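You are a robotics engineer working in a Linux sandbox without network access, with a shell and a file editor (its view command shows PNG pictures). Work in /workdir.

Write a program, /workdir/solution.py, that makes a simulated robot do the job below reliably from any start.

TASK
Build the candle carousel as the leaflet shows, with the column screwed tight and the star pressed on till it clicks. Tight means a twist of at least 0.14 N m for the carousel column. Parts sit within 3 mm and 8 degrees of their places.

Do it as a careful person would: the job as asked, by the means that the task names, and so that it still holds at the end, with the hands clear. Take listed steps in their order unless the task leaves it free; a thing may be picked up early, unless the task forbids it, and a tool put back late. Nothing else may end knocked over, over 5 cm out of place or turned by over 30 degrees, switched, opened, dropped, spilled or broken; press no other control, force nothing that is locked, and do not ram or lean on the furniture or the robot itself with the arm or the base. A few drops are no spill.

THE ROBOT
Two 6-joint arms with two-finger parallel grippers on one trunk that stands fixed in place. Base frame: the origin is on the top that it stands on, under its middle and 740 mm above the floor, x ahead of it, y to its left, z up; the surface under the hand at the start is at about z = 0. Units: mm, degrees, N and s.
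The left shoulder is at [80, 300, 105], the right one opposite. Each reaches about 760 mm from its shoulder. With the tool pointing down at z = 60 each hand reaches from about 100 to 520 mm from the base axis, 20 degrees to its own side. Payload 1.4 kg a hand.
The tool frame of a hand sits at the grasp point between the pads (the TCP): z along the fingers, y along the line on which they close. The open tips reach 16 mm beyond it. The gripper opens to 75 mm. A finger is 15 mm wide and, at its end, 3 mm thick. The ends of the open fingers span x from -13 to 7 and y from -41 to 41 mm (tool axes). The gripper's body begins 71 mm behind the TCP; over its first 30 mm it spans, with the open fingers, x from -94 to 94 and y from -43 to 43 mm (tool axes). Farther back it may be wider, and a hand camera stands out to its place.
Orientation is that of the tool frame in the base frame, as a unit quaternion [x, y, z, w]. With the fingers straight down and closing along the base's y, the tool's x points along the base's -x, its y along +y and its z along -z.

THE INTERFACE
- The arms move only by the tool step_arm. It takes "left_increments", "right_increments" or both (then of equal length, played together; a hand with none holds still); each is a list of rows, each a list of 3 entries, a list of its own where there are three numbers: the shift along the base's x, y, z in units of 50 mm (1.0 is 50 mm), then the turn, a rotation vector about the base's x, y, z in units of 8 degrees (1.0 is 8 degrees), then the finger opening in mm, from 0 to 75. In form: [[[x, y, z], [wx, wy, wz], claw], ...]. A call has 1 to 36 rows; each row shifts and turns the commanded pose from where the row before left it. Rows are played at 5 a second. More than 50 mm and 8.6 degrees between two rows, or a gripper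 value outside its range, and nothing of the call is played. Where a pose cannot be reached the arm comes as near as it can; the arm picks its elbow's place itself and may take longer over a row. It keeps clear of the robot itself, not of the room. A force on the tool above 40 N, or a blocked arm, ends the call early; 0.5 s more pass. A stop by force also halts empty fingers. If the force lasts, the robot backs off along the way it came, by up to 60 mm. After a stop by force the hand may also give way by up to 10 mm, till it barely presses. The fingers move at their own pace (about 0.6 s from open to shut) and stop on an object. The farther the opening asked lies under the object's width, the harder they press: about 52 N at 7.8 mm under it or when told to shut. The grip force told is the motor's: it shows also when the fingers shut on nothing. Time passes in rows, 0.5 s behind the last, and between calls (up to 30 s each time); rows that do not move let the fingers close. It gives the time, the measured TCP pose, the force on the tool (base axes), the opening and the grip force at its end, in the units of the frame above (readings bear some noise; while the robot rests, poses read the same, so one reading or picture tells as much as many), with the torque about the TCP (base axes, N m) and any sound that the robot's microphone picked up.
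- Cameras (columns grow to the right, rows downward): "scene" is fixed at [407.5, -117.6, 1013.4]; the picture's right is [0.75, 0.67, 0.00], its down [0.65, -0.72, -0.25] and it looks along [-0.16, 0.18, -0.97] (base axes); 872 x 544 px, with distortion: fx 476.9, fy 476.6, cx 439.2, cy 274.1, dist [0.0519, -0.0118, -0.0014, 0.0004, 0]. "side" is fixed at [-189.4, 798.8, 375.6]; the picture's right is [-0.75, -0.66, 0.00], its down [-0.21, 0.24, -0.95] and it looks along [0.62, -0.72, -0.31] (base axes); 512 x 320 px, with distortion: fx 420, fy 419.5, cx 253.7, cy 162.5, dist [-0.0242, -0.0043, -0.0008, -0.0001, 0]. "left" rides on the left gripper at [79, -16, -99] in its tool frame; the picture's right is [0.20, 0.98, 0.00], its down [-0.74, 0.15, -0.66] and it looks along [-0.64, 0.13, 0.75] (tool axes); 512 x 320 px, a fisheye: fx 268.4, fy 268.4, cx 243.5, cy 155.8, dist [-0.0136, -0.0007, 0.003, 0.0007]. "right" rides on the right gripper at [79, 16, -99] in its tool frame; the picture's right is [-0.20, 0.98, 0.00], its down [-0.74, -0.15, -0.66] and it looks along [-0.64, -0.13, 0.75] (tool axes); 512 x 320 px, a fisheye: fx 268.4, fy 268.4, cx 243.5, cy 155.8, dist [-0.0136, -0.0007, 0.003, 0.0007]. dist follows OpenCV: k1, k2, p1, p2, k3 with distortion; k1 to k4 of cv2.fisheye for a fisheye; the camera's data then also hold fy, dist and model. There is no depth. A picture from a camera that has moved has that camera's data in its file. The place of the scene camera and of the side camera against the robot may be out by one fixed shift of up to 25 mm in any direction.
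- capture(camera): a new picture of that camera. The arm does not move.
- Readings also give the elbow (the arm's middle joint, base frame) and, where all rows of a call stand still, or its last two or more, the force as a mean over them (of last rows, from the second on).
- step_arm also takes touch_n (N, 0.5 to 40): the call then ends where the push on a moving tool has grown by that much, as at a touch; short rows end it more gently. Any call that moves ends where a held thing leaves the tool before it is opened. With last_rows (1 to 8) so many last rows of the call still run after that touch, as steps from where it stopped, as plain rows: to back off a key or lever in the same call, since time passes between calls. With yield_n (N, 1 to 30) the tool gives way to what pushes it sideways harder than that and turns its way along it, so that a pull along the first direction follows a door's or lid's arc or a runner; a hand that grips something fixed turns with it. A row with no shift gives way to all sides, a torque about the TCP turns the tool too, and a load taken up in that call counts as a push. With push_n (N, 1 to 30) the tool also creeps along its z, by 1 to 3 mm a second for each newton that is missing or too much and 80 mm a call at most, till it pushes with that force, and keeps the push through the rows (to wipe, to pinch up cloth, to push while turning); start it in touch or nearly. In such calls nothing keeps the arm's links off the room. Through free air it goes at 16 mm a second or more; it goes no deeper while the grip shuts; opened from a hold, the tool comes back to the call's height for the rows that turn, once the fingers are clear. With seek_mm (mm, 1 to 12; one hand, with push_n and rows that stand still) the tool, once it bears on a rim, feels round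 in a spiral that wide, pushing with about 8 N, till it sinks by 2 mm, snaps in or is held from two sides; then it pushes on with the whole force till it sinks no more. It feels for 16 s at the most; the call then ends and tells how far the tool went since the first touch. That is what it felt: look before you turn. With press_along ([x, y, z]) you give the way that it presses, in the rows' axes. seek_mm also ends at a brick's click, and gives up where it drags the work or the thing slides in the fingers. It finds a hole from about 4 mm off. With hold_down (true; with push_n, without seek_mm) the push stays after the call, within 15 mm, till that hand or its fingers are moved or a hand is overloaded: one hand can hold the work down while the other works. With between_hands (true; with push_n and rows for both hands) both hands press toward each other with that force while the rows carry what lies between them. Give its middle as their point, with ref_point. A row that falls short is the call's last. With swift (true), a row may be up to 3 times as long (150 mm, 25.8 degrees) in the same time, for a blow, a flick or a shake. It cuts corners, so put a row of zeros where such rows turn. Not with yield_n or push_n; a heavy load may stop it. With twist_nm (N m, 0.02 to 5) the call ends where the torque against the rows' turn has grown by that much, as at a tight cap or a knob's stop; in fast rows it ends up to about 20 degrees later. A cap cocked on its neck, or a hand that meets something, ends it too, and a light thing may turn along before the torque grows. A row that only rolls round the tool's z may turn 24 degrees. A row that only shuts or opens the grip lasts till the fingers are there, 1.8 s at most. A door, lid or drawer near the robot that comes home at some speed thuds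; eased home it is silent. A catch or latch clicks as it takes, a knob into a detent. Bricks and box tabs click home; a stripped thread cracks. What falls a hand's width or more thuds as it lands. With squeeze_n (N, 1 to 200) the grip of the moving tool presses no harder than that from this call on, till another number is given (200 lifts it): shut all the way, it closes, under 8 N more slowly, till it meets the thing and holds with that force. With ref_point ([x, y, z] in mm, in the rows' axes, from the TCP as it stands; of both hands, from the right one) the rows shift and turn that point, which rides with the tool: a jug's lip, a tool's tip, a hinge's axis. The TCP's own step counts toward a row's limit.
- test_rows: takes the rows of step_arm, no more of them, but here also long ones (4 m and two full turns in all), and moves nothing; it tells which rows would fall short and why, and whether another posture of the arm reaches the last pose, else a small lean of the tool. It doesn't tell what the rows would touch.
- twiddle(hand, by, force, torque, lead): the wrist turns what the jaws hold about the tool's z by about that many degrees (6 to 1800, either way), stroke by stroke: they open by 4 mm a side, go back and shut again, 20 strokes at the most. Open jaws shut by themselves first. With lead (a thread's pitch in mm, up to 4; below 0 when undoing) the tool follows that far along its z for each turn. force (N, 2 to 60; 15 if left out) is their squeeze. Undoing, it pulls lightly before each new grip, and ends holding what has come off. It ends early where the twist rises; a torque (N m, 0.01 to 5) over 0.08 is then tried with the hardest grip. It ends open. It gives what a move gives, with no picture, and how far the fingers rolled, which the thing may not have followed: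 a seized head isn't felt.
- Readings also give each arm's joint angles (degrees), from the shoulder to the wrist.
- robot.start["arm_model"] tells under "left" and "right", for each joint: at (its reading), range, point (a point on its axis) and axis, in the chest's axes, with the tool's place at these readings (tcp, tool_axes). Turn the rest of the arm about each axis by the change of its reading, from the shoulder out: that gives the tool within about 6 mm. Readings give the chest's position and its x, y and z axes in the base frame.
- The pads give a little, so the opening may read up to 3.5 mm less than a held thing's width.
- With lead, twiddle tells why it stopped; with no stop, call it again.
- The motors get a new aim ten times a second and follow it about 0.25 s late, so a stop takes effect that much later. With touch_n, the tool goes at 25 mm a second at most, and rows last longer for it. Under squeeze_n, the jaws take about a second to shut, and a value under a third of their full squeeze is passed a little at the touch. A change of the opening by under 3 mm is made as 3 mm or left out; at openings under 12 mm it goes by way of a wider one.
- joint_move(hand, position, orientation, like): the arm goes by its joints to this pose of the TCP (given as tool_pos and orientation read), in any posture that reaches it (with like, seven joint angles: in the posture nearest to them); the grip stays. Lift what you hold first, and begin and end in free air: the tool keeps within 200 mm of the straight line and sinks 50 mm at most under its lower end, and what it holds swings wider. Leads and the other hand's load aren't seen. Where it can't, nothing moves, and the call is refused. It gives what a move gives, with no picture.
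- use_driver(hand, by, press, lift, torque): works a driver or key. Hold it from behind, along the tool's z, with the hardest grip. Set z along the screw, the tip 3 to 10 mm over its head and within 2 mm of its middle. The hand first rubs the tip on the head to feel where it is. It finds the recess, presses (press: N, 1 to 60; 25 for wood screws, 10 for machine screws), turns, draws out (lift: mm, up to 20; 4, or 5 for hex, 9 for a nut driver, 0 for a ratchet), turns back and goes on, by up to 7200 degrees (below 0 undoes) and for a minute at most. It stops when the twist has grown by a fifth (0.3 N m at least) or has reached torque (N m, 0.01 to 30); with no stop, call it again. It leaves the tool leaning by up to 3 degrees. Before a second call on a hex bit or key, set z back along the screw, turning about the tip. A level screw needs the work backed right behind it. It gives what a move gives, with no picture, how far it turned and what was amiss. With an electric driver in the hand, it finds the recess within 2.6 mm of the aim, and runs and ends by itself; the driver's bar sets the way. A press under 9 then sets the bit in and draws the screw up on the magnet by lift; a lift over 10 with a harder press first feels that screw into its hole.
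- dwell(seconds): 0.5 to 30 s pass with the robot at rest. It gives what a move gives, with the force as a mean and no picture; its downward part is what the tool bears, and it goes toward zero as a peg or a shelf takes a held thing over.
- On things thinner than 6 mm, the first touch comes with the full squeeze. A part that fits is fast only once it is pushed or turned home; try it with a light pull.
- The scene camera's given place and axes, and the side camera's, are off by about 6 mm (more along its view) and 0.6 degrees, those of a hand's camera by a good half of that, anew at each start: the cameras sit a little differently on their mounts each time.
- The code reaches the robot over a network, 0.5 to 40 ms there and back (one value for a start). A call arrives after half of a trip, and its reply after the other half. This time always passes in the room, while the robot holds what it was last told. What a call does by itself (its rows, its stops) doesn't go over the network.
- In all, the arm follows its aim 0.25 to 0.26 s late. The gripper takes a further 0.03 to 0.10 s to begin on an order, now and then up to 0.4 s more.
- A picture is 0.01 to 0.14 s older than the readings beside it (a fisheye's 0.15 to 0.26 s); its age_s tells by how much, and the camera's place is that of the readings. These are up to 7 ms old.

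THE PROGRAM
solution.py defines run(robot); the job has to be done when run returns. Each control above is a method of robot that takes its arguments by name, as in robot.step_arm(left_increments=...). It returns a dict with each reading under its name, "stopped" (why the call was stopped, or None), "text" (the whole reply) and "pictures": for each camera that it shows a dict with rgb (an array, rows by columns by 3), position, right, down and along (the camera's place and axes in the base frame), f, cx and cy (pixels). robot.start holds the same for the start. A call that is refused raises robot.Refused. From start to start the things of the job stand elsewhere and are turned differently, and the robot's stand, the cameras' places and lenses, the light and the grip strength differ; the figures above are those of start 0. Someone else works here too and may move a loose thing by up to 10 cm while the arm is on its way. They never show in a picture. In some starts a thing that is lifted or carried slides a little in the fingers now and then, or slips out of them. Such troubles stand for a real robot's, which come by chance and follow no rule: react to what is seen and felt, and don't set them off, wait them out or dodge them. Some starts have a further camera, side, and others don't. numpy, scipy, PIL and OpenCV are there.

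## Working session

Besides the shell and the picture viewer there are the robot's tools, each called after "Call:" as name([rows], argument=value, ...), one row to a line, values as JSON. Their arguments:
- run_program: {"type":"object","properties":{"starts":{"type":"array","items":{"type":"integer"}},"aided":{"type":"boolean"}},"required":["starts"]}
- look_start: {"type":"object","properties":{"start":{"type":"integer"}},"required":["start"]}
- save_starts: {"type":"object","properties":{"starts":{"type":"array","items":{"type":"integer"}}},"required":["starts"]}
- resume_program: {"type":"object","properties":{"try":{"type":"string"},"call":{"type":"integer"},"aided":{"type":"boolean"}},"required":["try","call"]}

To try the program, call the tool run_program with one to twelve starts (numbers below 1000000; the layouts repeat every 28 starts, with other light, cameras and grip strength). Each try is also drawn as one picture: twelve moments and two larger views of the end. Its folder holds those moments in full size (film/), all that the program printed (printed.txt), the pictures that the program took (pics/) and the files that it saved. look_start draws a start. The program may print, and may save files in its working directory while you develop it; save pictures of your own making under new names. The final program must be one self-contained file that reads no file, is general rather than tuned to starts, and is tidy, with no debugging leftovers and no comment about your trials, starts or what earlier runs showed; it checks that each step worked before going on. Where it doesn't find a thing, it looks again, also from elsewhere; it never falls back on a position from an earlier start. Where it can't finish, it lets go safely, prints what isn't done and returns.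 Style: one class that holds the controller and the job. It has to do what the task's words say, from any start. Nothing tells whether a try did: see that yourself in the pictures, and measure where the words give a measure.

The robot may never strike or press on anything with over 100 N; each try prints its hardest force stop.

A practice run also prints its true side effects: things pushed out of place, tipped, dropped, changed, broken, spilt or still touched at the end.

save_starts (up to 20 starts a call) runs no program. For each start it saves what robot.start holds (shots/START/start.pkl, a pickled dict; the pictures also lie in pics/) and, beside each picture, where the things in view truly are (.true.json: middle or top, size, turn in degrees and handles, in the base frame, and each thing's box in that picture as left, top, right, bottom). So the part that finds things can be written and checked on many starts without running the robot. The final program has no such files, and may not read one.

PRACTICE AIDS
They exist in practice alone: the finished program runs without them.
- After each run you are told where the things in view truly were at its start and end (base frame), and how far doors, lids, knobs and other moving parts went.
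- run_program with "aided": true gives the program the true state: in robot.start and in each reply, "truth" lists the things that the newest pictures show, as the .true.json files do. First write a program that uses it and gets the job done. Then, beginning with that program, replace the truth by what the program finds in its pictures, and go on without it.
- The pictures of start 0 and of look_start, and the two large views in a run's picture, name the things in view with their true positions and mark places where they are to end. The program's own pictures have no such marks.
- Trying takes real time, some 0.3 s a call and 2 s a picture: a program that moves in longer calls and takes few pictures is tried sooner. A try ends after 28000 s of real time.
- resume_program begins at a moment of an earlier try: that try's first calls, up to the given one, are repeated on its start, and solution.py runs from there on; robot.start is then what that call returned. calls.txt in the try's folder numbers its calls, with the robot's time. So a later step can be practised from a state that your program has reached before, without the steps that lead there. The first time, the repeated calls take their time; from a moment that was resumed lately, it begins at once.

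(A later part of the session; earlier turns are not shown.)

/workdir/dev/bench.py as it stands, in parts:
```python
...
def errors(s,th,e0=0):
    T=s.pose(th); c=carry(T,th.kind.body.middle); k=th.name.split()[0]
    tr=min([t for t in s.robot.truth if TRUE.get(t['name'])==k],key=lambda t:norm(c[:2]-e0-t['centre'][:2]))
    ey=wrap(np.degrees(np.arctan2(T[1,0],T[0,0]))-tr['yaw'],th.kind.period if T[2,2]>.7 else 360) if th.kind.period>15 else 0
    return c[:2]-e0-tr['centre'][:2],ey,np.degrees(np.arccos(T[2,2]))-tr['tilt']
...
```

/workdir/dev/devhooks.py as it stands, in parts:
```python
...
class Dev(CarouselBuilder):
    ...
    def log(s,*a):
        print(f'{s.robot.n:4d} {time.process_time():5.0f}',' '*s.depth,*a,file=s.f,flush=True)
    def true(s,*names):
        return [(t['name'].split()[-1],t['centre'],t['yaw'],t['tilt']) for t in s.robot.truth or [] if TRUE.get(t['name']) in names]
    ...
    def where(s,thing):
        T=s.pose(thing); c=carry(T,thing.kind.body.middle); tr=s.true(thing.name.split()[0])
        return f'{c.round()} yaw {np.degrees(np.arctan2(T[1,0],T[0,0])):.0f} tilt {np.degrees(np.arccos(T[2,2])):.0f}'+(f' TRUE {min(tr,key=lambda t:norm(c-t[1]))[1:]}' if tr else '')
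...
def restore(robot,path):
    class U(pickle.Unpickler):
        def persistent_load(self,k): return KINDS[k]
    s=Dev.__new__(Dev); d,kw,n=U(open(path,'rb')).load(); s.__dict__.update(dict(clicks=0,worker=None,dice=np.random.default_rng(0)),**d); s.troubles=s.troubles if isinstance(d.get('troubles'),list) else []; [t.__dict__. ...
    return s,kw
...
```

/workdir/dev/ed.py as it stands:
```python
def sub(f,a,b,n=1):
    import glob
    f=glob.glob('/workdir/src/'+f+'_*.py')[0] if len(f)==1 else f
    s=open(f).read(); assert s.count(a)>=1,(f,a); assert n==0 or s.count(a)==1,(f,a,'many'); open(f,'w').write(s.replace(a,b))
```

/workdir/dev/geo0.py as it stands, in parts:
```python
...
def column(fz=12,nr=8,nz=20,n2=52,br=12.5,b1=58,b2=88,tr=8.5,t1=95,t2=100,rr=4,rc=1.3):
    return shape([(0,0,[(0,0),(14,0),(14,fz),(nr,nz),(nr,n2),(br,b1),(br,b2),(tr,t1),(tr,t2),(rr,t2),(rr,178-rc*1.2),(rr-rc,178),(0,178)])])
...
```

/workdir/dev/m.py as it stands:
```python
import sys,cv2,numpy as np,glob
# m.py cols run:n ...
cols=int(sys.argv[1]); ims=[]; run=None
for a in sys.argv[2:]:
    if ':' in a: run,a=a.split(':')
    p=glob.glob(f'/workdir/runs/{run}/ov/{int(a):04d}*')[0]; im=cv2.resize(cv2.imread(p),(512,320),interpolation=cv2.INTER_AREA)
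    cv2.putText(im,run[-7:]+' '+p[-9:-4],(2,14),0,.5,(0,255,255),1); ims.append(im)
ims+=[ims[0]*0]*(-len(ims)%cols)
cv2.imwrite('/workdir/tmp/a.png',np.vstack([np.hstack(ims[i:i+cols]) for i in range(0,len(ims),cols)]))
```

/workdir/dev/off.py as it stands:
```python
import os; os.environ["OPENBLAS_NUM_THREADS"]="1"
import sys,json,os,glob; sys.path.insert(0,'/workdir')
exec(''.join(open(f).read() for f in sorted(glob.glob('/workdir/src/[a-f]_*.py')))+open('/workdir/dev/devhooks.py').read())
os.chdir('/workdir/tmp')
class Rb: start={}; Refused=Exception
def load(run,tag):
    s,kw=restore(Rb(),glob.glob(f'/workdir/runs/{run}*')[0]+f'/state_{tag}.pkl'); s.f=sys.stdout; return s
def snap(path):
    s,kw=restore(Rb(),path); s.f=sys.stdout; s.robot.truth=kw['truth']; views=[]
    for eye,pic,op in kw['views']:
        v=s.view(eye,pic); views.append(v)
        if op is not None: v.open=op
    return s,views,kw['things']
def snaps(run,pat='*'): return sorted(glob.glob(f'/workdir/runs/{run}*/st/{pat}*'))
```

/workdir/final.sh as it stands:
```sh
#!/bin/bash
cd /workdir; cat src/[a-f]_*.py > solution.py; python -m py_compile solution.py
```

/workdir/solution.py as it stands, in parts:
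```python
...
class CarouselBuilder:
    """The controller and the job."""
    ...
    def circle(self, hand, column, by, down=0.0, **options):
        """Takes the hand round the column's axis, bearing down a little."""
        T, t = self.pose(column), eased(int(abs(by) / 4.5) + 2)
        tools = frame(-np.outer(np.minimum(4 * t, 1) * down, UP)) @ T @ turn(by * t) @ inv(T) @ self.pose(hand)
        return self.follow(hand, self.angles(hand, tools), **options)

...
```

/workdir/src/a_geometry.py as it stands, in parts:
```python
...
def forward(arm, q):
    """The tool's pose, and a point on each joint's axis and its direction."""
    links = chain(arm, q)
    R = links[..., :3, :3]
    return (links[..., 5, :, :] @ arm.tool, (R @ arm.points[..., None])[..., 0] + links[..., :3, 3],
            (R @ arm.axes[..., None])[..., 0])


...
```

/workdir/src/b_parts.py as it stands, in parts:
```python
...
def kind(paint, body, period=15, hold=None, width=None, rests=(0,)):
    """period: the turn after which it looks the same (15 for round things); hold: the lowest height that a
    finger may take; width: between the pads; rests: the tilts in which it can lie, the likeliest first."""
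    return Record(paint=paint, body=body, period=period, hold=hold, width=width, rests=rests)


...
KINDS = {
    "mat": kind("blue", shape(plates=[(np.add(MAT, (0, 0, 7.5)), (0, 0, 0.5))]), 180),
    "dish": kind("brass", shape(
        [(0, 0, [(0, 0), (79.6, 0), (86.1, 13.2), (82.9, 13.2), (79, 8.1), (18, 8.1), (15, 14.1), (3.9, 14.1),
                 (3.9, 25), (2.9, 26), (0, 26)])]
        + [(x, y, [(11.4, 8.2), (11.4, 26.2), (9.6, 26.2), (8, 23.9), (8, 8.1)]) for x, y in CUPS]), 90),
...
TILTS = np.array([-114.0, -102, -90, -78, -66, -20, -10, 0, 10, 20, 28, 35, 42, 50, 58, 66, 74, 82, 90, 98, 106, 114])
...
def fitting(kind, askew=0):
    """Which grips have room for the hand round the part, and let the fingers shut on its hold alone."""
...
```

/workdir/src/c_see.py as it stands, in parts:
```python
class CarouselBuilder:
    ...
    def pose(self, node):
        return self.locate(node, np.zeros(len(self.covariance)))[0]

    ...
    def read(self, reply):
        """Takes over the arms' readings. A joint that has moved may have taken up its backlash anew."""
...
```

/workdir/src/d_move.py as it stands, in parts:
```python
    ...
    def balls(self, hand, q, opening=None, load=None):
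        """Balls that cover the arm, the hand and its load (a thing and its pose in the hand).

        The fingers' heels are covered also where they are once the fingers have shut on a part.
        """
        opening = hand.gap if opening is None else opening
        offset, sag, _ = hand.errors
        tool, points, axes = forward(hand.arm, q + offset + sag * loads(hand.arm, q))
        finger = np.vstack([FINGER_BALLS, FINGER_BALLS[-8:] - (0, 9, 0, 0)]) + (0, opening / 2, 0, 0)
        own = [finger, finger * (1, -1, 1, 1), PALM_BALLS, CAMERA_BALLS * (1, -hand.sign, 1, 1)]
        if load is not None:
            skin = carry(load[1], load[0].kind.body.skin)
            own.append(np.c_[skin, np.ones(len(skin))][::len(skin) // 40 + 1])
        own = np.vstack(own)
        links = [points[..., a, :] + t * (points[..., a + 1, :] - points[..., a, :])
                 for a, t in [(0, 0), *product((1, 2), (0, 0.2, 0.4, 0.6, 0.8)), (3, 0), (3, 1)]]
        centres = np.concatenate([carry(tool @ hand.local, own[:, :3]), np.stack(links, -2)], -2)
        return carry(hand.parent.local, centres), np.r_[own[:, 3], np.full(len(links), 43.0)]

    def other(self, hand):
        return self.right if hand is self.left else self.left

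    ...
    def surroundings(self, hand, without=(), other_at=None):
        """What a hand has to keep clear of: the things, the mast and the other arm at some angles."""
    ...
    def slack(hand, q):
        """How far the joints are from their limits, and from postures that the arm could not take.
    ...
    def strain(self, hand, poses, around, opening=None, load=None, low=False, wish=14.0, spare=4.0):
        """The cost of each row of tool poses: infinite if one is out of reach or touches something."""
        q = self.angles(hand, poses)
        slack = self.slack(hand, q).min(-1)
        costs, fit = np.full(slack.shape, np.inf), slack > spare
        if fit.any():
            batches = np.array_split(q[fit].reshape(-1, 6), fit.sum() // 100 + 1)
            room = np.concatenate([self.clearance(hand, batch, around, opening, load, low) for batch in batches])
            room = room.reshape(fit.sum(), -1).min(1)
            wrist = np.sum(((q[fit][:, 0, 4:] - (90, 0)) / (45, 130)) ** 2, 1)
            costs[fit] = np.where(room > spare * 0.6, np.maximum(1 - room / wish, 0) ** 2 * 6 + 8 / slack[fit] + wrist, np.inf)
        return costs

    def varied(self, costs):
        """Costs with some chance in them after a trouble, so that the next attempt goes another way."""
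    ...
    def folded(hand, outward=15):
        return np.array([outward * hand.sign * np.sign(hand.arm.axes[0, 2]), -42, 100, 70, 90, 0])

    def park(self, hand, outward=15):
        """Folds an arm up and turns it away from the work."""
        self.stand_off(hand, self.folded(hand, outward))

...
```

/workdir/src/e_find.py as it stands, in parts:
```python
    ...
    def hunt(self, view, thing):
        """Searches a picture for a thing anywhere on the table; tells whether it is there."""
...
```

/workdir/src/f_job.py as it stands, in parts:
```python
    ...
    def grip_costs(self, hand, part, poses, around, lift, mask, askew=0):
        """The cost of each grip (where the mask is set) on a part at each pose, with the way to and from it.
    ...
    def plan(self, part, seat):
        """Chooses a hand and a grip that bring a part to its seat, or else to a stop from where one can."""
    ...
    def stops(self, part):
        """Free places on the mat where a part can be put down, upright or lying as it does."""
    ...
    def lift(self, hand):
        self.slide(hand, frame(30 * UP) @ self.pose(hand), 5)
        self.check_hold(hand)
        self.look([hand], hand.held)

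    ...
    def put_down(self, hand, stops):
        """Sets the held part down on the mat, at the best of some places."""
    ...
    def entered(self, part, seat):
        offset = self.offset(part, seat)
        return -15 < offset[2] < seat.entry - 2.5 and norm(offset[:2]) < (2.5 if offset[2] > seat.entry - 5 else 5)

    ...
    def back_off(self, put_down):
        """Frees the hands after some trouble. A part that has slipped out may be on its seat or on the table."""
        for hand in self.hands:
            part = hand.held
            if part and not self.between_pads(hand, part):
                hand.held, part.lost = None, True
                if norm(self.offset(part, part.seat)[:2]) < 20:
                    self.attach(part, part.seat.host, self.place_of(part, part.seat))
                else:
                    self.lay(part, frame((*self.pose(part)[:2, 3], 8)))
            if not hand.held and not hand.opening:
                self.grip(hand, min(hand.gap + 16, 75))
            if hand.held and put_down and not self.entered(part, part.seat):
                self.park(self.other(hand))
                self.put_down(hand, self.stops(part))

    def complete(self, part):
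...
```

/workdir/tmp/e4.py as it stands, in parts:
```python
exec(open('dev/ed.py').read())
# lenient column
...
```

View /workdir/tmp/a.png

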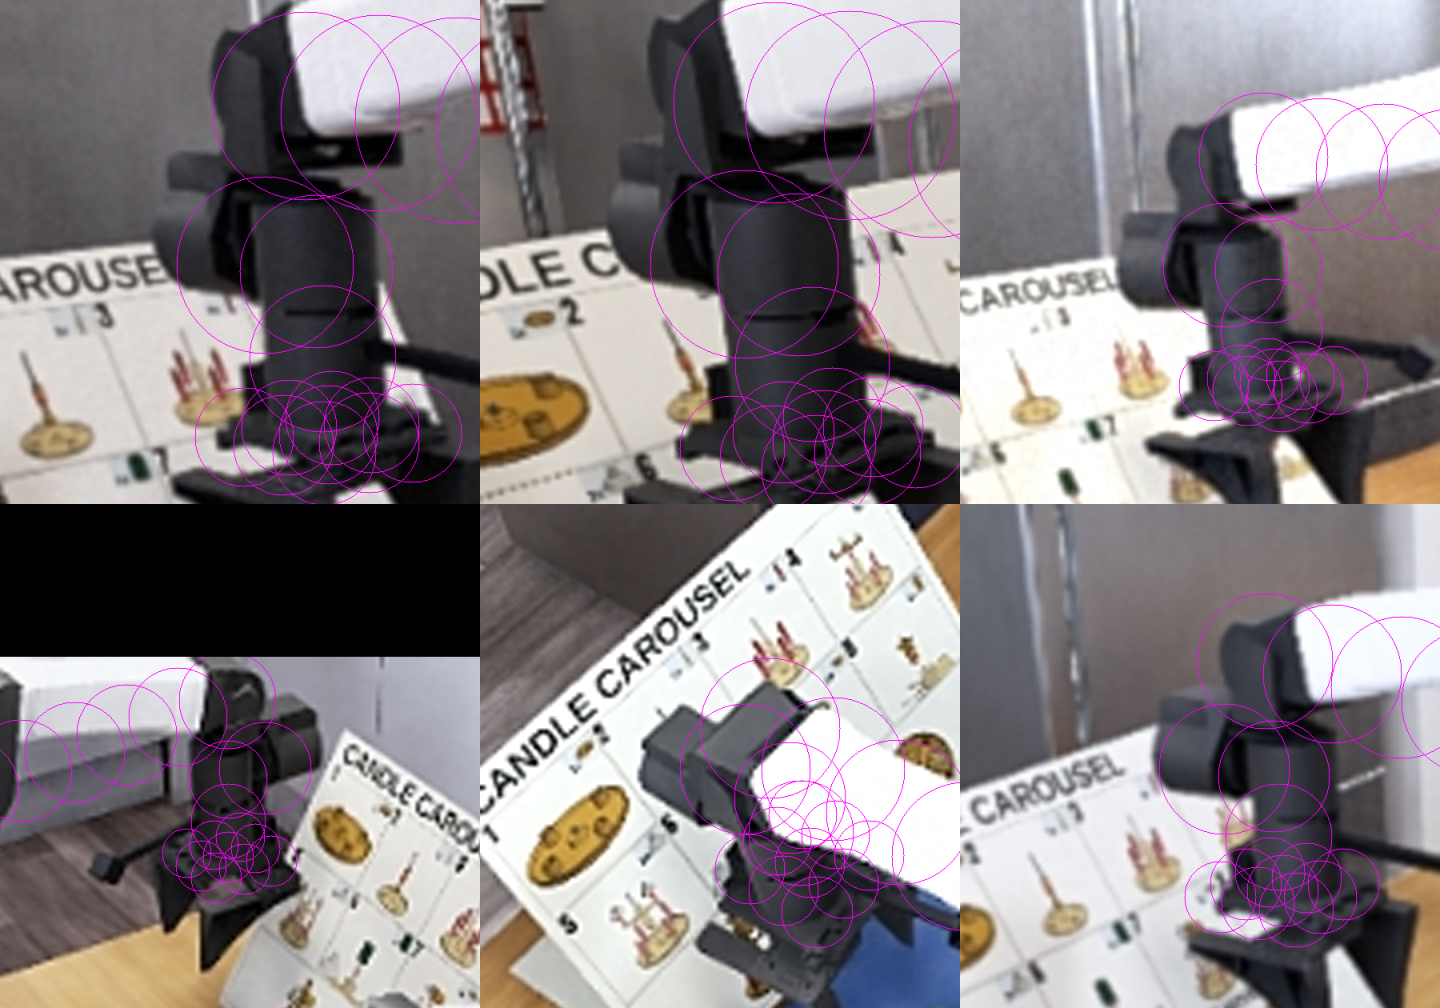

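```bash
cd /workdir; cat > tmp/z5.py <<'E'
exec(open('/workdir/dev/off.py').read())
s,views,th=snap(snaps('037_start21','0827*observe')[0])
for h in s.hands:
    t,P,A=forward(h.arm,np.array([0,0,90,0,90,0.])); print(P.round(),A.round(2))
E
python tmp/z5.py;  awk '$1>=444 && $1<=460' runs/037_start23/moves.txt | cut -c1-110; show(){ awk -v a=$2 -v b=$3 '$1>=a && $1<=b' runs/037_start$1/log.txt | sed 's/\.0\([] ,]\)/\1/g; s/  */ /g' | cut -c1-210; }; show 23 420 440; echo; show 26 805 832; show 64 660 680;  python dev/m.py 2 037_start23:447 448 037_start64:667 666
```

```text
[[ 60. 300.  64.]
 [ 80. 300. 105.]
 [ 80. 300. 369.]
 [325. 300. 429.]
 [399. 300. 468.]
 [434. 300. 429.]] [[ 0.  0. -1.]
 [ 0.  1. -0.]
 [ 0.  1. -0.]
 [ 0.  1. -0.]
 [ 0. -0.  1.]
 [-1.  0.  0.]]
[[  60. -300.   64.]
 [  80. -300.  105.]
 [  80. -300.  369.]
 [ 325. -300.  429.]
 [ 399. -300.  469.]
 [ 434. -300.  429.]] [[ 0.  0.  1.]
 [ 0.  1.  0.]
 [ 0.  1. -0.]
 [ 0.  1. -0.]
 [ 0. -0. -1.]
 [ 1. -0.  0.]]
446 r 4 want [-0.28 -2.56  3.34  1.76  2.98 14.99] miss [-0.15  0.27 -1.14 -1.07  0.01  0.23] b [ 0.07  0.92 -
449 r 2 want [ 0.    0.    2.42  0.   -0.87  0.  ] miss [ 0.01 -0.1  -1.74  0.07  0.38 -0.  ] b [ 0.07  1.06 -
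450 r 2 want [0.   0.   1.91 0.   0.   1.65] miss [-0.03  0.1  -0.73  0.18 -0.01  0.06] b [ 0.07  1.02 -1.62 -
451 r 2 want [ 0.    0.36  0.    0.   -0.57 -2.51] miss [-0.21  0.25  0.14  0.05 -0.01 -0.01] b [ 0.06  1.06 -
452 r 2 want [ 0.   -0.32  0.    0.   -0.32  0.74] miss [ 0.11 -0.36 -0.73 -0.16 -0.11 -0.13] b [-0.02  1.16 -
453 r 2 want [0.   0.32 0.92 0.   0.34 0.  ] miss [ 0.01 -0.17 -0.2   0.06 -0.25  0.  ] b [ 0.02  1.05 -1.8  -
454 r 2 want [ 0.    0.32  0.    0.    0.   -1.06] miss [ 0.03  0.33 -1.97 -0.39  0.03  0.25] b [ 0.03  1.   -
455 r 2 want [ 0.   -0.78  2.62  0.    0.32  0.66] miss [-0.09  0.63 -0.23  0.51  0.07 -0.05] b [ 0.04  1.07 -
456 r 2 want [ 0.   -0.35 -0.32  0.    0.    1.42] miss [ 0.1   0.19 -1.9  -0.34  0.07  0.09] b [-0.    1.23 -
457 r 2 want [ 0.   -0.42  2.34  0.    0.   -0.62] miss [-0.12 -0.23 -0.24  0.31  0.01  0.  ] b [ 0.04  1.27 -
458 r 2 want [0.   0.37 0.   0.   0.   1.09] miss [ 0.   -0.02 -1.26 -0.28 -0.09 -0.06] b [-0.01  1.22 -1.8  -
460 l 13 want [-34.28 -18.34 -47.68  59.26  33.37  29.83] miss [ 0.8  -0.72  0.19  0.31  0.8   0.4 ] b [ 0.09 
 422 142 look candle 3:0.77/112 sur 5
 422 144 plan candle 3 right tilt 10 stop None
 422 144 > pick right hand candle 3
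 429 145 recover candle 3 True [0.69 0.69 0.7 0.12] 115 moved [-2.4 6.9 0. ] [-0.1 -0.2 3.9]
 429 145 look candle 3:0.68/115 sur 7
 431 146 look candle 3:0.66/120 bell 2:0.33/10 sur 6
 433 146 trim [-0.7 -0.3 -3.2 0.1 -0.1 0.1] -> [-0.8 0.3 0.5 0.4 -0.4 0.1] 1
 434 146 look candle 3:0.74/131 sur 3
 435 146 grip candle 3 gap 14.1 pad in part [ 1.2 -0.3 50.7]
 435 146 > lift right hand
 437 146 look candle 3:0.75/83 candle:0.15/14 sur 2
 437 146 > come_over right hand
 440 147 look candle 3:0.63/82 rack:0.16/351 column:0.26/321 sur 17

 805 387 trim [ 1.5 -3.2 -1.7 -0.1 0. -0.3] -> [-0. 0.7 -0.1 -0.1 0. 0.1] 1
 806 387 look wheel:0.42/414 sur 1
 807 387 grip wheel gap 19.1 pad in part [-0.4 0.1 19.9]
 807 387 > lift right hand
 808 387 reply ['stopped in row 10 (right hand): the held thing left the tool']
 808 387 !! RuntimeError('the right hand was held up: stopped in row 10 (right hand): the held thing left the tool; the commanded pose is now the measured one') 
 808 387 > back_off
 809 387 > mount wheel
 809 387 > find wheel
 813 387 look mat:0.83/109 sur 1
 813 390 hunt wheel right True [0.61 0.52 0.57 0.57 0.4 ] [ 457. -236. 22.] yaw 21 tilt 0 TRUE ([468, -229, 20], -114, 0)
 813 391 plan wheel left tilt 50 stop None
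 813 391 > pick left hand wheel
 819 391 recover wheel True [0.38 0.43 0.37 0.23] 400 moved [-0.6 -0.2 -1.8] [0. 0.9 0.3]
 819 391 look wheel:0.44/398 sur 2
 821 392 look wheel:0.45/400 sur 4
 830 392 !! RuntimeError('something is in the way of the left hand') 
 830 392 > back_off
 830 392 > mount wheel
 830 392 > find wheel
 661 233 look mat:0.88/139 sur 0
 661 234 hunt collar left True [0.8 0.5 0.8 0.45 0.39] [283. 300. 19.] yaw -0 tilt 0 TRUE ([289, 297, 19], -139, 0)
 661 235 plan collar right tilt 50 stop None
 661 235 > pick right hand collar
 667 236 recover collar False [0.14 0.12 0.13 0.03] 82 moved [0. 0. 0.] [0. 0. 0.]
 667 236 look collar:0.02/78 sur 1 AMISS collar
 667 236 recover collar False [0.02 0.15 0.16 0.04] 78 moved [0. 0. 0.] [0. 0. 0.]
 667 236 !! RuntimeError('the collar is not where it was') 
 667 236 > back_off
 667 236 > mount collar
 667 236 > find collar
 673 237 look mat:0.88/142 sur 1
 673 238 hunt collar left True [0.79 0.48 0.47 0.6 0.43] [307. 216. 19.] yaw -0 tilt 0 TRUE ([312, 213, 19], -135, 0)
 673 240 plan collar left tilt 28 stop None
 673 240 > pick left hand collar
 677 240 recover collar True [0.73 0.73 0.73 0.72] 82 moved [-0.1 -0.3 -0. ] [-0. -0.1 -0.4]
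 677 240 look collar:0.72/82 sur 3
 679 241 look collar:0.76/88 sur 3Traceback (most recent call last):
  File "/workdir/dev/m.py", line 6, in <module>
    p=glob.glob(f'/workdir/runs/{run}/ov/{int(a):04d}*')[0]; im=cv2.resize(cv2.imread(p),(512,320),interpolation=cv2.INTER_AREA)
      ~~~~~~~~~~~~~~~~~~~~~~~~~~~~~~~~~~~~~~~~~~~~~~~~~~^^^
IndexError: list index out of range
```

```bash
cd /workdir; cat > tmp/z5.py <<'E'
exec(open('/workdir/dev/off.py').read())
for run,c,side in (('037_start23','0448','right'),('037_start26','0821','left'),('037_start43','0235','right'),('037_start43','0814','left')):
    s,views,th=snap(snaps(run,c+'*observe')[0]); h=getattr(s,side); print(run,h.q.round(1),h.errors[0].round(1),s.slack(h,h.q))
import collections
rows=[]
for p in glob.glob('/workdir/runs/03[5-7]*/st/*observe*'):
    if hash(p)%3: continue
    s,kw=restore(Rb(),p)
    if s.worker and s.worker.q[2]<60: rows.append((round(s.worker.q[2]),p.split('/')[3][4:],p.split('/')[-1][:4],kw['things'][-1].name,bool(s.worker.held)))
for r in sorted(rows)[:40]: print(r)
E
python tmp/z5.py; awk '$1>=821 && $1<=830' runs/037_start26/moves.txt | cut -c1-110
```

```text
037_start23 [46.4 49.1 35.  81.7 93.1 35.6] [ 0.3  0.7 -0.6  3.9  1.1 -1.8] 6.272112257888651
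037_start26 [52.9 56.4 51.1 22.9 89.7 -0.4] [ 0.5  0.3 -0.3 -0.4 -0.9  1.6] 49.12446306003252
037_start43 [71.1 54.3 42.3 37.9 86.8  0. ] [-1.9  0.4 -0.4  2.1 -0.7 -1.8] 40.26758577655292
037_start43 [ 47.6 -31.5 151.9 -20.3 123.2   5.3] [ 1.4 -0.1 -0.6 -5.4 -1.1  0.7] 2.094667154457227
(32, 'start19', '0140', 'column', False)
(32, 'start8', '0241', 'column', False)
(34, 'start44', '0524', 'yoke', True)
(35, 'start19', '0152', 'column', False)
(35, 'start25', '0176', 'column', False)
(37, 'start26', '0874', 'wheel', True)
(41, 'start19', '0191', 'column', False)
(42, 'start26', '0880', 'wheel', True)
(43, 'start19', '0226', 'column', False)
(43, 'start26', '0601', 'yoke', True)
(44, 'start12', '0663', 'wheel', True)
(44, 'start27', '0322', 'candle 2', True)
(44, 'start63', '0676', 'collar', False)
(45, 'start26', '0607', 'yoke', True)
(45, 'start44', '0305', 'candle', False)
(46, 'start21', '0363', 'candle 2', True)
(46, 'start26', '0685', 'bell 2', True)
(46, 'start26', '0885', 'wheel', True)
(46, 'start7', '0524', 'collar', False)
(47, 'start18', '0765', 'wheel', True)
(48, 'start13', '0146', 'column', False)
(48, 'start19', '0251', 'column', False)
(48, 'start21', '0621', 'bell 2', True)
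(48, 'start21', '0625', 'bell 2', True)
(48, 'start5', '0137', 'column', False)
(49, 'start13', '0139', 'column', False)
(49, 'start13', '0524', 'wheel', True)
(50, 'start18', '0313', 'candle 2', True)
(50, 'start18', '0316', 'candle 2', True)
(50, 'start25', '0170', 'column', False)
(50, 'start26', '1007', 'mat', False)
(51, 'start10', '0421', 'bell 2', False)
(51, 'start14', '0602', 'wheel', True)
(51, 'start23', '0276', 'candle 2', True)
(51, 'start5', '0116', 'column', False)
(52, 'start18', '0306', 'candle 2', True)
(52, 'start18', '0503', 'yoke', True)
(52, 'start25', '0616', 'wheel', True)
(52, 'start27', '0520', 'bell', False)
(52, 'start3', '0455', 'bell', False)
822 l 5 want [-0.82  4.39 -6.94  2.04 -0.74 -0.5 ] miss [ 0.    0.26  0.34 -0.34 -0.07  0.28] b [ 0.07 -1.53  
823 l 2 want [ 0.    0.    0.   -1.07  0.   -0.32] miss [-0.09  0.04  0.36 -0.35 -0.19  0.14] b [ 0.08 -1.43  
824 l 2 want [ 0.    0.   -0.68  0.82  0.    0.  ] miss [-0.03  0.1   0.27 -0.03  0.   -0.02] b [ 0.04 -1.41  
825 l 2 want [ 0.    0.   -0.39  0.    0.    0.34] miss [ 0.2  -0.01  0.33 -0.09  0.13  0.08] b [ 0.03 -1.38  
826 l 2 want [ 0.    0.    0.   -0.44  0.43 -0.43] miss [-0.1   0.14  0.2  -0.23  0.23  0.1 ] b [ 0.11 -1.38  
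827 l 2 want [ 0.    0.   -0.97  1.27 -0.54  0.  ] miss [-0.05 -0.06  0.54 -0.23 -0.16 -0.05] b [ 0.07 -1.32  
828 l 2 want [ 0.    0.    0.   -0.57  0.    0.  ] miss [-0.03 -0.04  0.49 -0.52  0.01 -0.01] b [ 0.05 -1.35  
829 l 2 want [ 0.    0.   -0.78  1.12  0.    0.32] miss [-0.03 -0.04  0.7  -0.68 -0.    0.03] b [ 0.04 -1.36  
830 l 2 want [ 0.    0.   -0.62  0.62 -0.32 -0.37] miss [-0.03  0.1   0.53 -0.41 -0.04  0.02] b [ 0.03 -1.38  
```

```bash
cd /workdir; python - <<'E'
exec(open('dev/ed.py').read())
sub('d',"""        links = [points[..., a, :] + t * (points[..., a + 1, :] - points[..., a, :])
                 for a, t in [(0, 0), *product((1, 2), (0, 0.2, 0.4, 0.6, 0.8)), (3, 0), (3, 1)]]
""","""        links = [points[..., a, :] + t * (points[..., a + 1, :] - points[..., a, :])
                 for a, t in [(0, 0), *product((1, 2), (0, 0.2, 0.4, 0.6, 0.8)), (3, 0)]]
        links.append(points[..., 4, :] + 18 * hand.sign * axes[..., 4, :])
""")
sub('d',"""            wrist = np.sum(((q[fit][:, 0, 4:] - (90, 0)) / (45, 130)) ** 2, 1)
            costs[fit] = np.where(room > spare * 0.6, np.maximum(1 - room / wish, 0) ** 2 * 6 + 8 / slack[fit] + wrist, np.inf)
""","""            wrist = np.sum(((q[fit][:, 0, 4:] - (90, 0)) / (45, 130)) ** 2, 1)
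            stretch = np.maximum((58 - q[fit][..., 2].min(1)) / 12, 0) ** 2
            crowding = 6 * np.maximum(1 - room / wish, 0) ** 2
            costs[fit] = np.where(room > spare * 0.6, crowding + 8 / slack[fit] + wrist + stretch, np.inf)
""")
sub('f',"""            if hand.held and put_down and not self.entered(part, part.seat):
                self.park(self.other(hand))
                self.put_down(hand, self.stops(part))
""","""            if hand.held and not self.entered(part, part.seat):
                if self.pose(part)[2, 3] < 35:
                    with suppress(RuntimeError):
                        self.lift(hand)
                if put_down:
                    self.park(self.other(hand))
                    self.put_down(hand, self.stops(part))
""")
E
cat > tmp/z7.py <<'E'
exec(open('/workdir/dev/off.py').read())
B=KINDS['bell']
for run,c in (('037_start64','062'),('036_start18','0592'),('036_start17','0619')):
    p=[p for p in snaps(run,c+'*hunt*')][-1]
    s,views,th=snap(p); b=th[0]; s.f=open('/dev/null','w'); s.hunt(views[0],b); s.f=sys.stdout; print(run,s.where(b))
    for h in s.hands: h.q=s.folded(h)
    for hold,width in ((15,14),(-5,38),(-3,38)):
        b.kind=kind('silver',B.body,hold=hold,width=width,rests=B.rests)
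        print(hold,width,fitting(b.kind).any(1)*1)
        for h in s.hands:
            around=s.surroundings(h,[b],s.folded(s.other(h)))
            for ask in (0,-14,14,-28,28):
                c=s.grip_costs(h,b,s.pose(b)[None],around,30,fitting(b.kind)&fitting(b.kind,ask),ask)[0]
                if np.isfinite(c).any(): print('  ',h.side,ask,np.isfinite(c).sum(),c.min().round(1),TILTS[np.isfinite(c).any(1)])
        try: s.plan(b,b.seat)
        except RuntimeError as e: print(e)
    b.kind=B
E
python tmp/z7.py
```

```text
037_start64 [383. -33.  28.] yaw 21 tilt 119 TRUE ([366.0, -27.0, 28.0], 50.0, 120)
15 14 [0 0 0 0 1 1 1 1 1 1 1 1 1 1 1 1 1 1 1 1 1 0]
no grip brings the bell 2 to its place
-5 38 [1 1 1 1 1 1 1 1 1 1 1 1 1 1 1 1 1 1 1 1 1 1]
   right -14 1 3.2 [-90.]
   right -28 4 2.2 [-90. -78.  90. 106.]
 628    16  plan bell 2 right tilt -90 stop (array([ 320., -159.,   25.]), array([-0.9, -0.2, -0.5]))
-3 38 [1 1 1 1 1 1 1 1 1 1 1 1 1 1 1 1 1 1 1 1 1 1]
   right -14 1 3.8 [-90.]
   right -28 5 2.7 [-90. -78.  90. 106.]
 628    23  plan bell 2 right tilt -90 stop (array([ 320., -159.,   25.]), array([-0.9, -0.2, -0.5]))
036_start18 [322.  69.  29.] yaw -84 tilt 119 TRUE ([317.0, 64.0, 28.0], 82.0, 119)
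15 14 [0 0 0 0 1 1 1 1 1 1 1 1 1 1 1 1 1 1 1 1 1 0]
no grip brings the bell to its place
-5 38 [1 1 1 1 1 1 1 1 1 1 1 1 1 1 1 1 1 1 1 1 1 1]
no grip brings the bell to its place
-3 38 [1 1 1 1 1 1 1 1 1 1 1 1 1 1 1 1 1 1 1 1 1 1]
no grip brings the bell to its place
036_start17 [415.  54.  21.] yaw -133 tilt 118 TRUE ([424.0, 60.0, 20.0], 31.0, 122)
15 14 [0 0 0 0 1 1 1 1 1 1 1 1 1 1 1 1 1 1 1 1 1 0]
no grip brings the bell 2 to its place
-5 38 [1 1 1 1 1 1 1 1 1 1 1 1 1 1 1 1 1 1 1 1 1 1]
   left 0 2 6.4 [-114. -102.]
   left -14 2 5.8 [-102.  -90.]
   left 14 3 1.5 [-114. -102.]
   left -28 2 4.3 [-102.  -90.]
   left 28 4 1.7 [-114. -102.  114.]
 619    71  plan bell 2 left tilt -114 stop (array([353., 289.,  25.]), array([-0.3,  0.8, -0.5]))
-3 38 [1 1 1 1 1 1 1 1 1 1 1 1 1 1 1 1 1 1 1 1 1 1]
   left 0 1 6.5 [-114.]
   left 14 3 2.2 [-114. -102.]
   left -28 2 6.1 [-102.  -90.]
   left 28 4 2.4 [-114. -102.  114.]
 619    79  plan bell 2 left tilt -114 stop (array([439., 201.,  25.]), array([ 0. ,  0.9, -0.5]))
```

```bash
cd /workdir; cat >> dev/devhooks.py <<'E'
def logged_circle(s,hand,column,by,down=0.0,**k):
    r=CarouselBuilder.circle(s,hand,column,by,down,**k)
    if down: s.log('circle',round(by),'Tz',hand.torque[2],'z',round(column.local[2,3],1),[t[2] for t in s.true('column','dish')])
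    return r
Dev.circle=logged_circle
E
awk 'length>120' src/*.py | wc -l; awk 'length>120 {print FILENAME":"FNR": "$0}' src/*.py; python -m pyflakes --version 2>/dev/null; ./final.sh; python - <<'E'
import ast,re
src=open('/workdir/solution.py').read(); t=ast.parse(src)
names=[n.name for n in ast.walk(t) if isinstance(n,ast.FunctionDef)]+[x.id for n in t.body if isinstance(n,ast.Assign) for x in ast.walk(n.targets[0]) if isinstance(x,ast.Name)]
print([n for n in names if len(re.findall(r'\b'+n+r'\b',src))<2])
for f in ast.walk(t):
    if isinstance(f,ast.FunctionDef):
        used={x.id for x in ast.walk(f) if isinstance(x,ast.Name) and isinstance(x.ctx,ast.Load)}
        st={x.id for x in ast.walk(f) if isinstance(x,ast.Name) and isinstance(x.ctx,ast.Store)}|{a.arg for a in f.args.args}
        if st-used-{'_'}: print(f.name,st-used)
        if not ast.get_docstring(f): print('nodoc',f.name,end='; ')
E
```

```text
30
src/a_geometry.py:263:     hue, tint, light = cv2.split(cv2.cvtColor(cv2.GaussianBlur(rgb.astype(np.float32) / 255, (0, 0), 0.7), cv2.COLOR_RGB2HSV))
src/b_parts.py:79:              [([(x, -2.2, 30.7 + z) for k in range(10) for z, x in [polar(7.6 if k % 2 else 17.3, 36 * k)]], (0, 4.4, 0))])
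src/b_parts.py:84: DITHER = 1.3 * np.array([(0, 0), (0, 0), (-1, 0), (1, 0), (0, 1), (0, -1), (-2, 0), (2, 0), (-1, 1), (-1, -1), (1, 1), (1, -1)])
src/b_parts.py:93:     "leaflet": kind("paper", shape(plates=[([(-210, -96, 0), (210, -96, 0), (210, 59, 265), (-210, 59, 265)], (0, -0.5, 0.3))]), 360),
src/b_parts.py:100:         [tube(11, 20)] + [(x, 0, [(4.7, 3.1), (4.7, 17.7), (2.1, 17.7), (2.1, 27.7), (0.8, 29), (0, 29)]) for x in (-50, 50)],
src/b_parts.py:108:         [(0, 0, [(0, 0), (19, 0), (15.2, 9.5), (7, 14), (7, 24), (2.5, 24), (2.5, 5)])]), hold=15, width=14, rests=(0, 117)),
src/c_see.py:54:         thing = self.add_node(f"{kind} {number + 1}" if number else kind, parent, local, (1, 1, 0.3, 1, 1, 1), KINDS[kind])
src/c_see.py:248:                  if self.rides_on(node, self.dish) and not node.lost and (node is not wanted[-1] or node is self.column)]
src/d_move.py:40:         centres, radii = self.balls(other, np.atleast_2d(other.q if other_at is None else other_at), 75, self.load(other))
src/d_move.py:108:         strewn = between + dice.uniform(0.2, 1.2, (130, 1)) * dice.normal((0, -22, -4, 6, 0, 0), (14, 20, 16, 18, 6, 10), (130, 6))
src/d_move.py:119:             return self.clearance(hand, q, around, load=load) > np.minimum((tight - 2 + margin / 150 * away).min(1), margin)
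src/e_find.py:29:                 cKDTree(carry(self.pose(other), other.kind.body.skin)[:, :2]).query(skin[:, :2], distance_upper_bound=3)[0]).any()
src/e_find.py:60:             fit = self.regain(views, thing, (6, 1, 6, 1, 12, 5), carry(inv(thing.local), PAD), self.pose(thing.parent)[:3, :3])
src/e_find.py:110:         count, riders = int(np.clip(body.radius, 40, 200)), [other for other in self.things if self.rides_on(other, thing)]
src/e_find.py:120:             probes.append((rider.kind.paint, carry(rest @ inv(self.pose(thing)) @ self.pose(rider), points), 1 / len(riders)))
src/e_find.py:130:         spots[:, 2] = 7.5 if thing is self.mat else 8 * (self.beyond_mat(spots) < 0) + 8 * (in_dish & (thing is not self.dish))
src/e_find.py:140:             likely = spots[(sample(coloured, project(view.picture, middles), False) | (kind.body.radius > 200)) & (middles[:, 2] > 0)]
src/e_find.py:148:                     rating += weight * sample(colours[paint], project(view.picture, local.astype(np.float32)), 0.4).mean(1)
src/e_find.py:172:             if score > (CLEAR if view.eye is self.scene else 0.57) and fit.counts[thing.name] > min(thing.kind.body.radius, 70):
src/e_find.py:194:         table = project(picture, carry(inv(self.pose(self.scene)), grid(range(120, 560, 20), range(-540, 541, 20), [10])))
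src/e_find.py:200:                 self.travel(hand, max(folds, key=lambda q: sample(np.maximum(free, self.shadow(picture, hand, q)), table, 0).sum()))
src/e_find.py:256:         fit = self.regain(views, self.dish, (12, 12, 6, 3, 3, 3), (inv(self.pose(self.dish)) @ self.pose(hand.eye))[:3, 3])
src/e_find.py:267:             if self.watch(hand, centre, (distance, distance + 40), (elevation, elevation - 12), sight, without=[self.dish]):
src/f_job.py:45:             onward = np.min([(self.grip_costs(hand, part, stops, around, 30 * loose, fit & np.isfinite(giving)) + giving).min((1, 2))
src/f_job.py:50:                 plans += [(rest + (taking + costs) / 3 + 3, hand, stop) for rest, costs, stop in zip(onward, leaving, stops)]
src/f_job.py:91:         if np.isinf(self.strain(hand, tools[None], self.surroundings(hand, [part]), hand.opening, low=True, spare=2)[0]):
src/f_job.py:216:         way = np.vstack([self.angles(hand, np.array([frame(seat.above * UP) @ tool, tool, tool @ frame(-50 * UP)])), hand.q])
src/f_job.py:244:             self.press(hand, carry(part.local, seat.mouth * UP), (3, 5, 8), lambda: self.offset(part, seat)[2] < seat.entry - 4)
src/f_job.py:374:         others = [thing for thing in self.things if thing.kind is part.kind and thing is not part and thing.parent is host]
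src/f_job.py:401:             return seat_on(self.column, frame(72 * UP) @ bar @ turn(spins), 6, tilts=(-20, 80, 90), costs=abs(spins) / 25)
['__init__']
nodoc rotvec; nodoc frame; nodoc inv; nodoc norm; nodoc unit; nodoc skew; nodoc wrap; nodoc grid; nodoc inside; nodoc polar; nodoc tube; nodoc slab; nodoc vane; nodoc run; nodoc turned; nodoc __init__; nodoc add_states; nodoc pose; nodoc attach; nodoc rides_on; nodoc view; edges {'self', 'other'}
nodoc accept; angles {'self'}
balls {'_', 'self'}
nodoc other; load {'self'}
nodoc load; nodoc grip; nodoc folded; nodoc lift; nodoc between_pads; nodoc check_hold; nodoc entered; nodoc run; nodoc placed; nodoc clear; nodoc at; 
```

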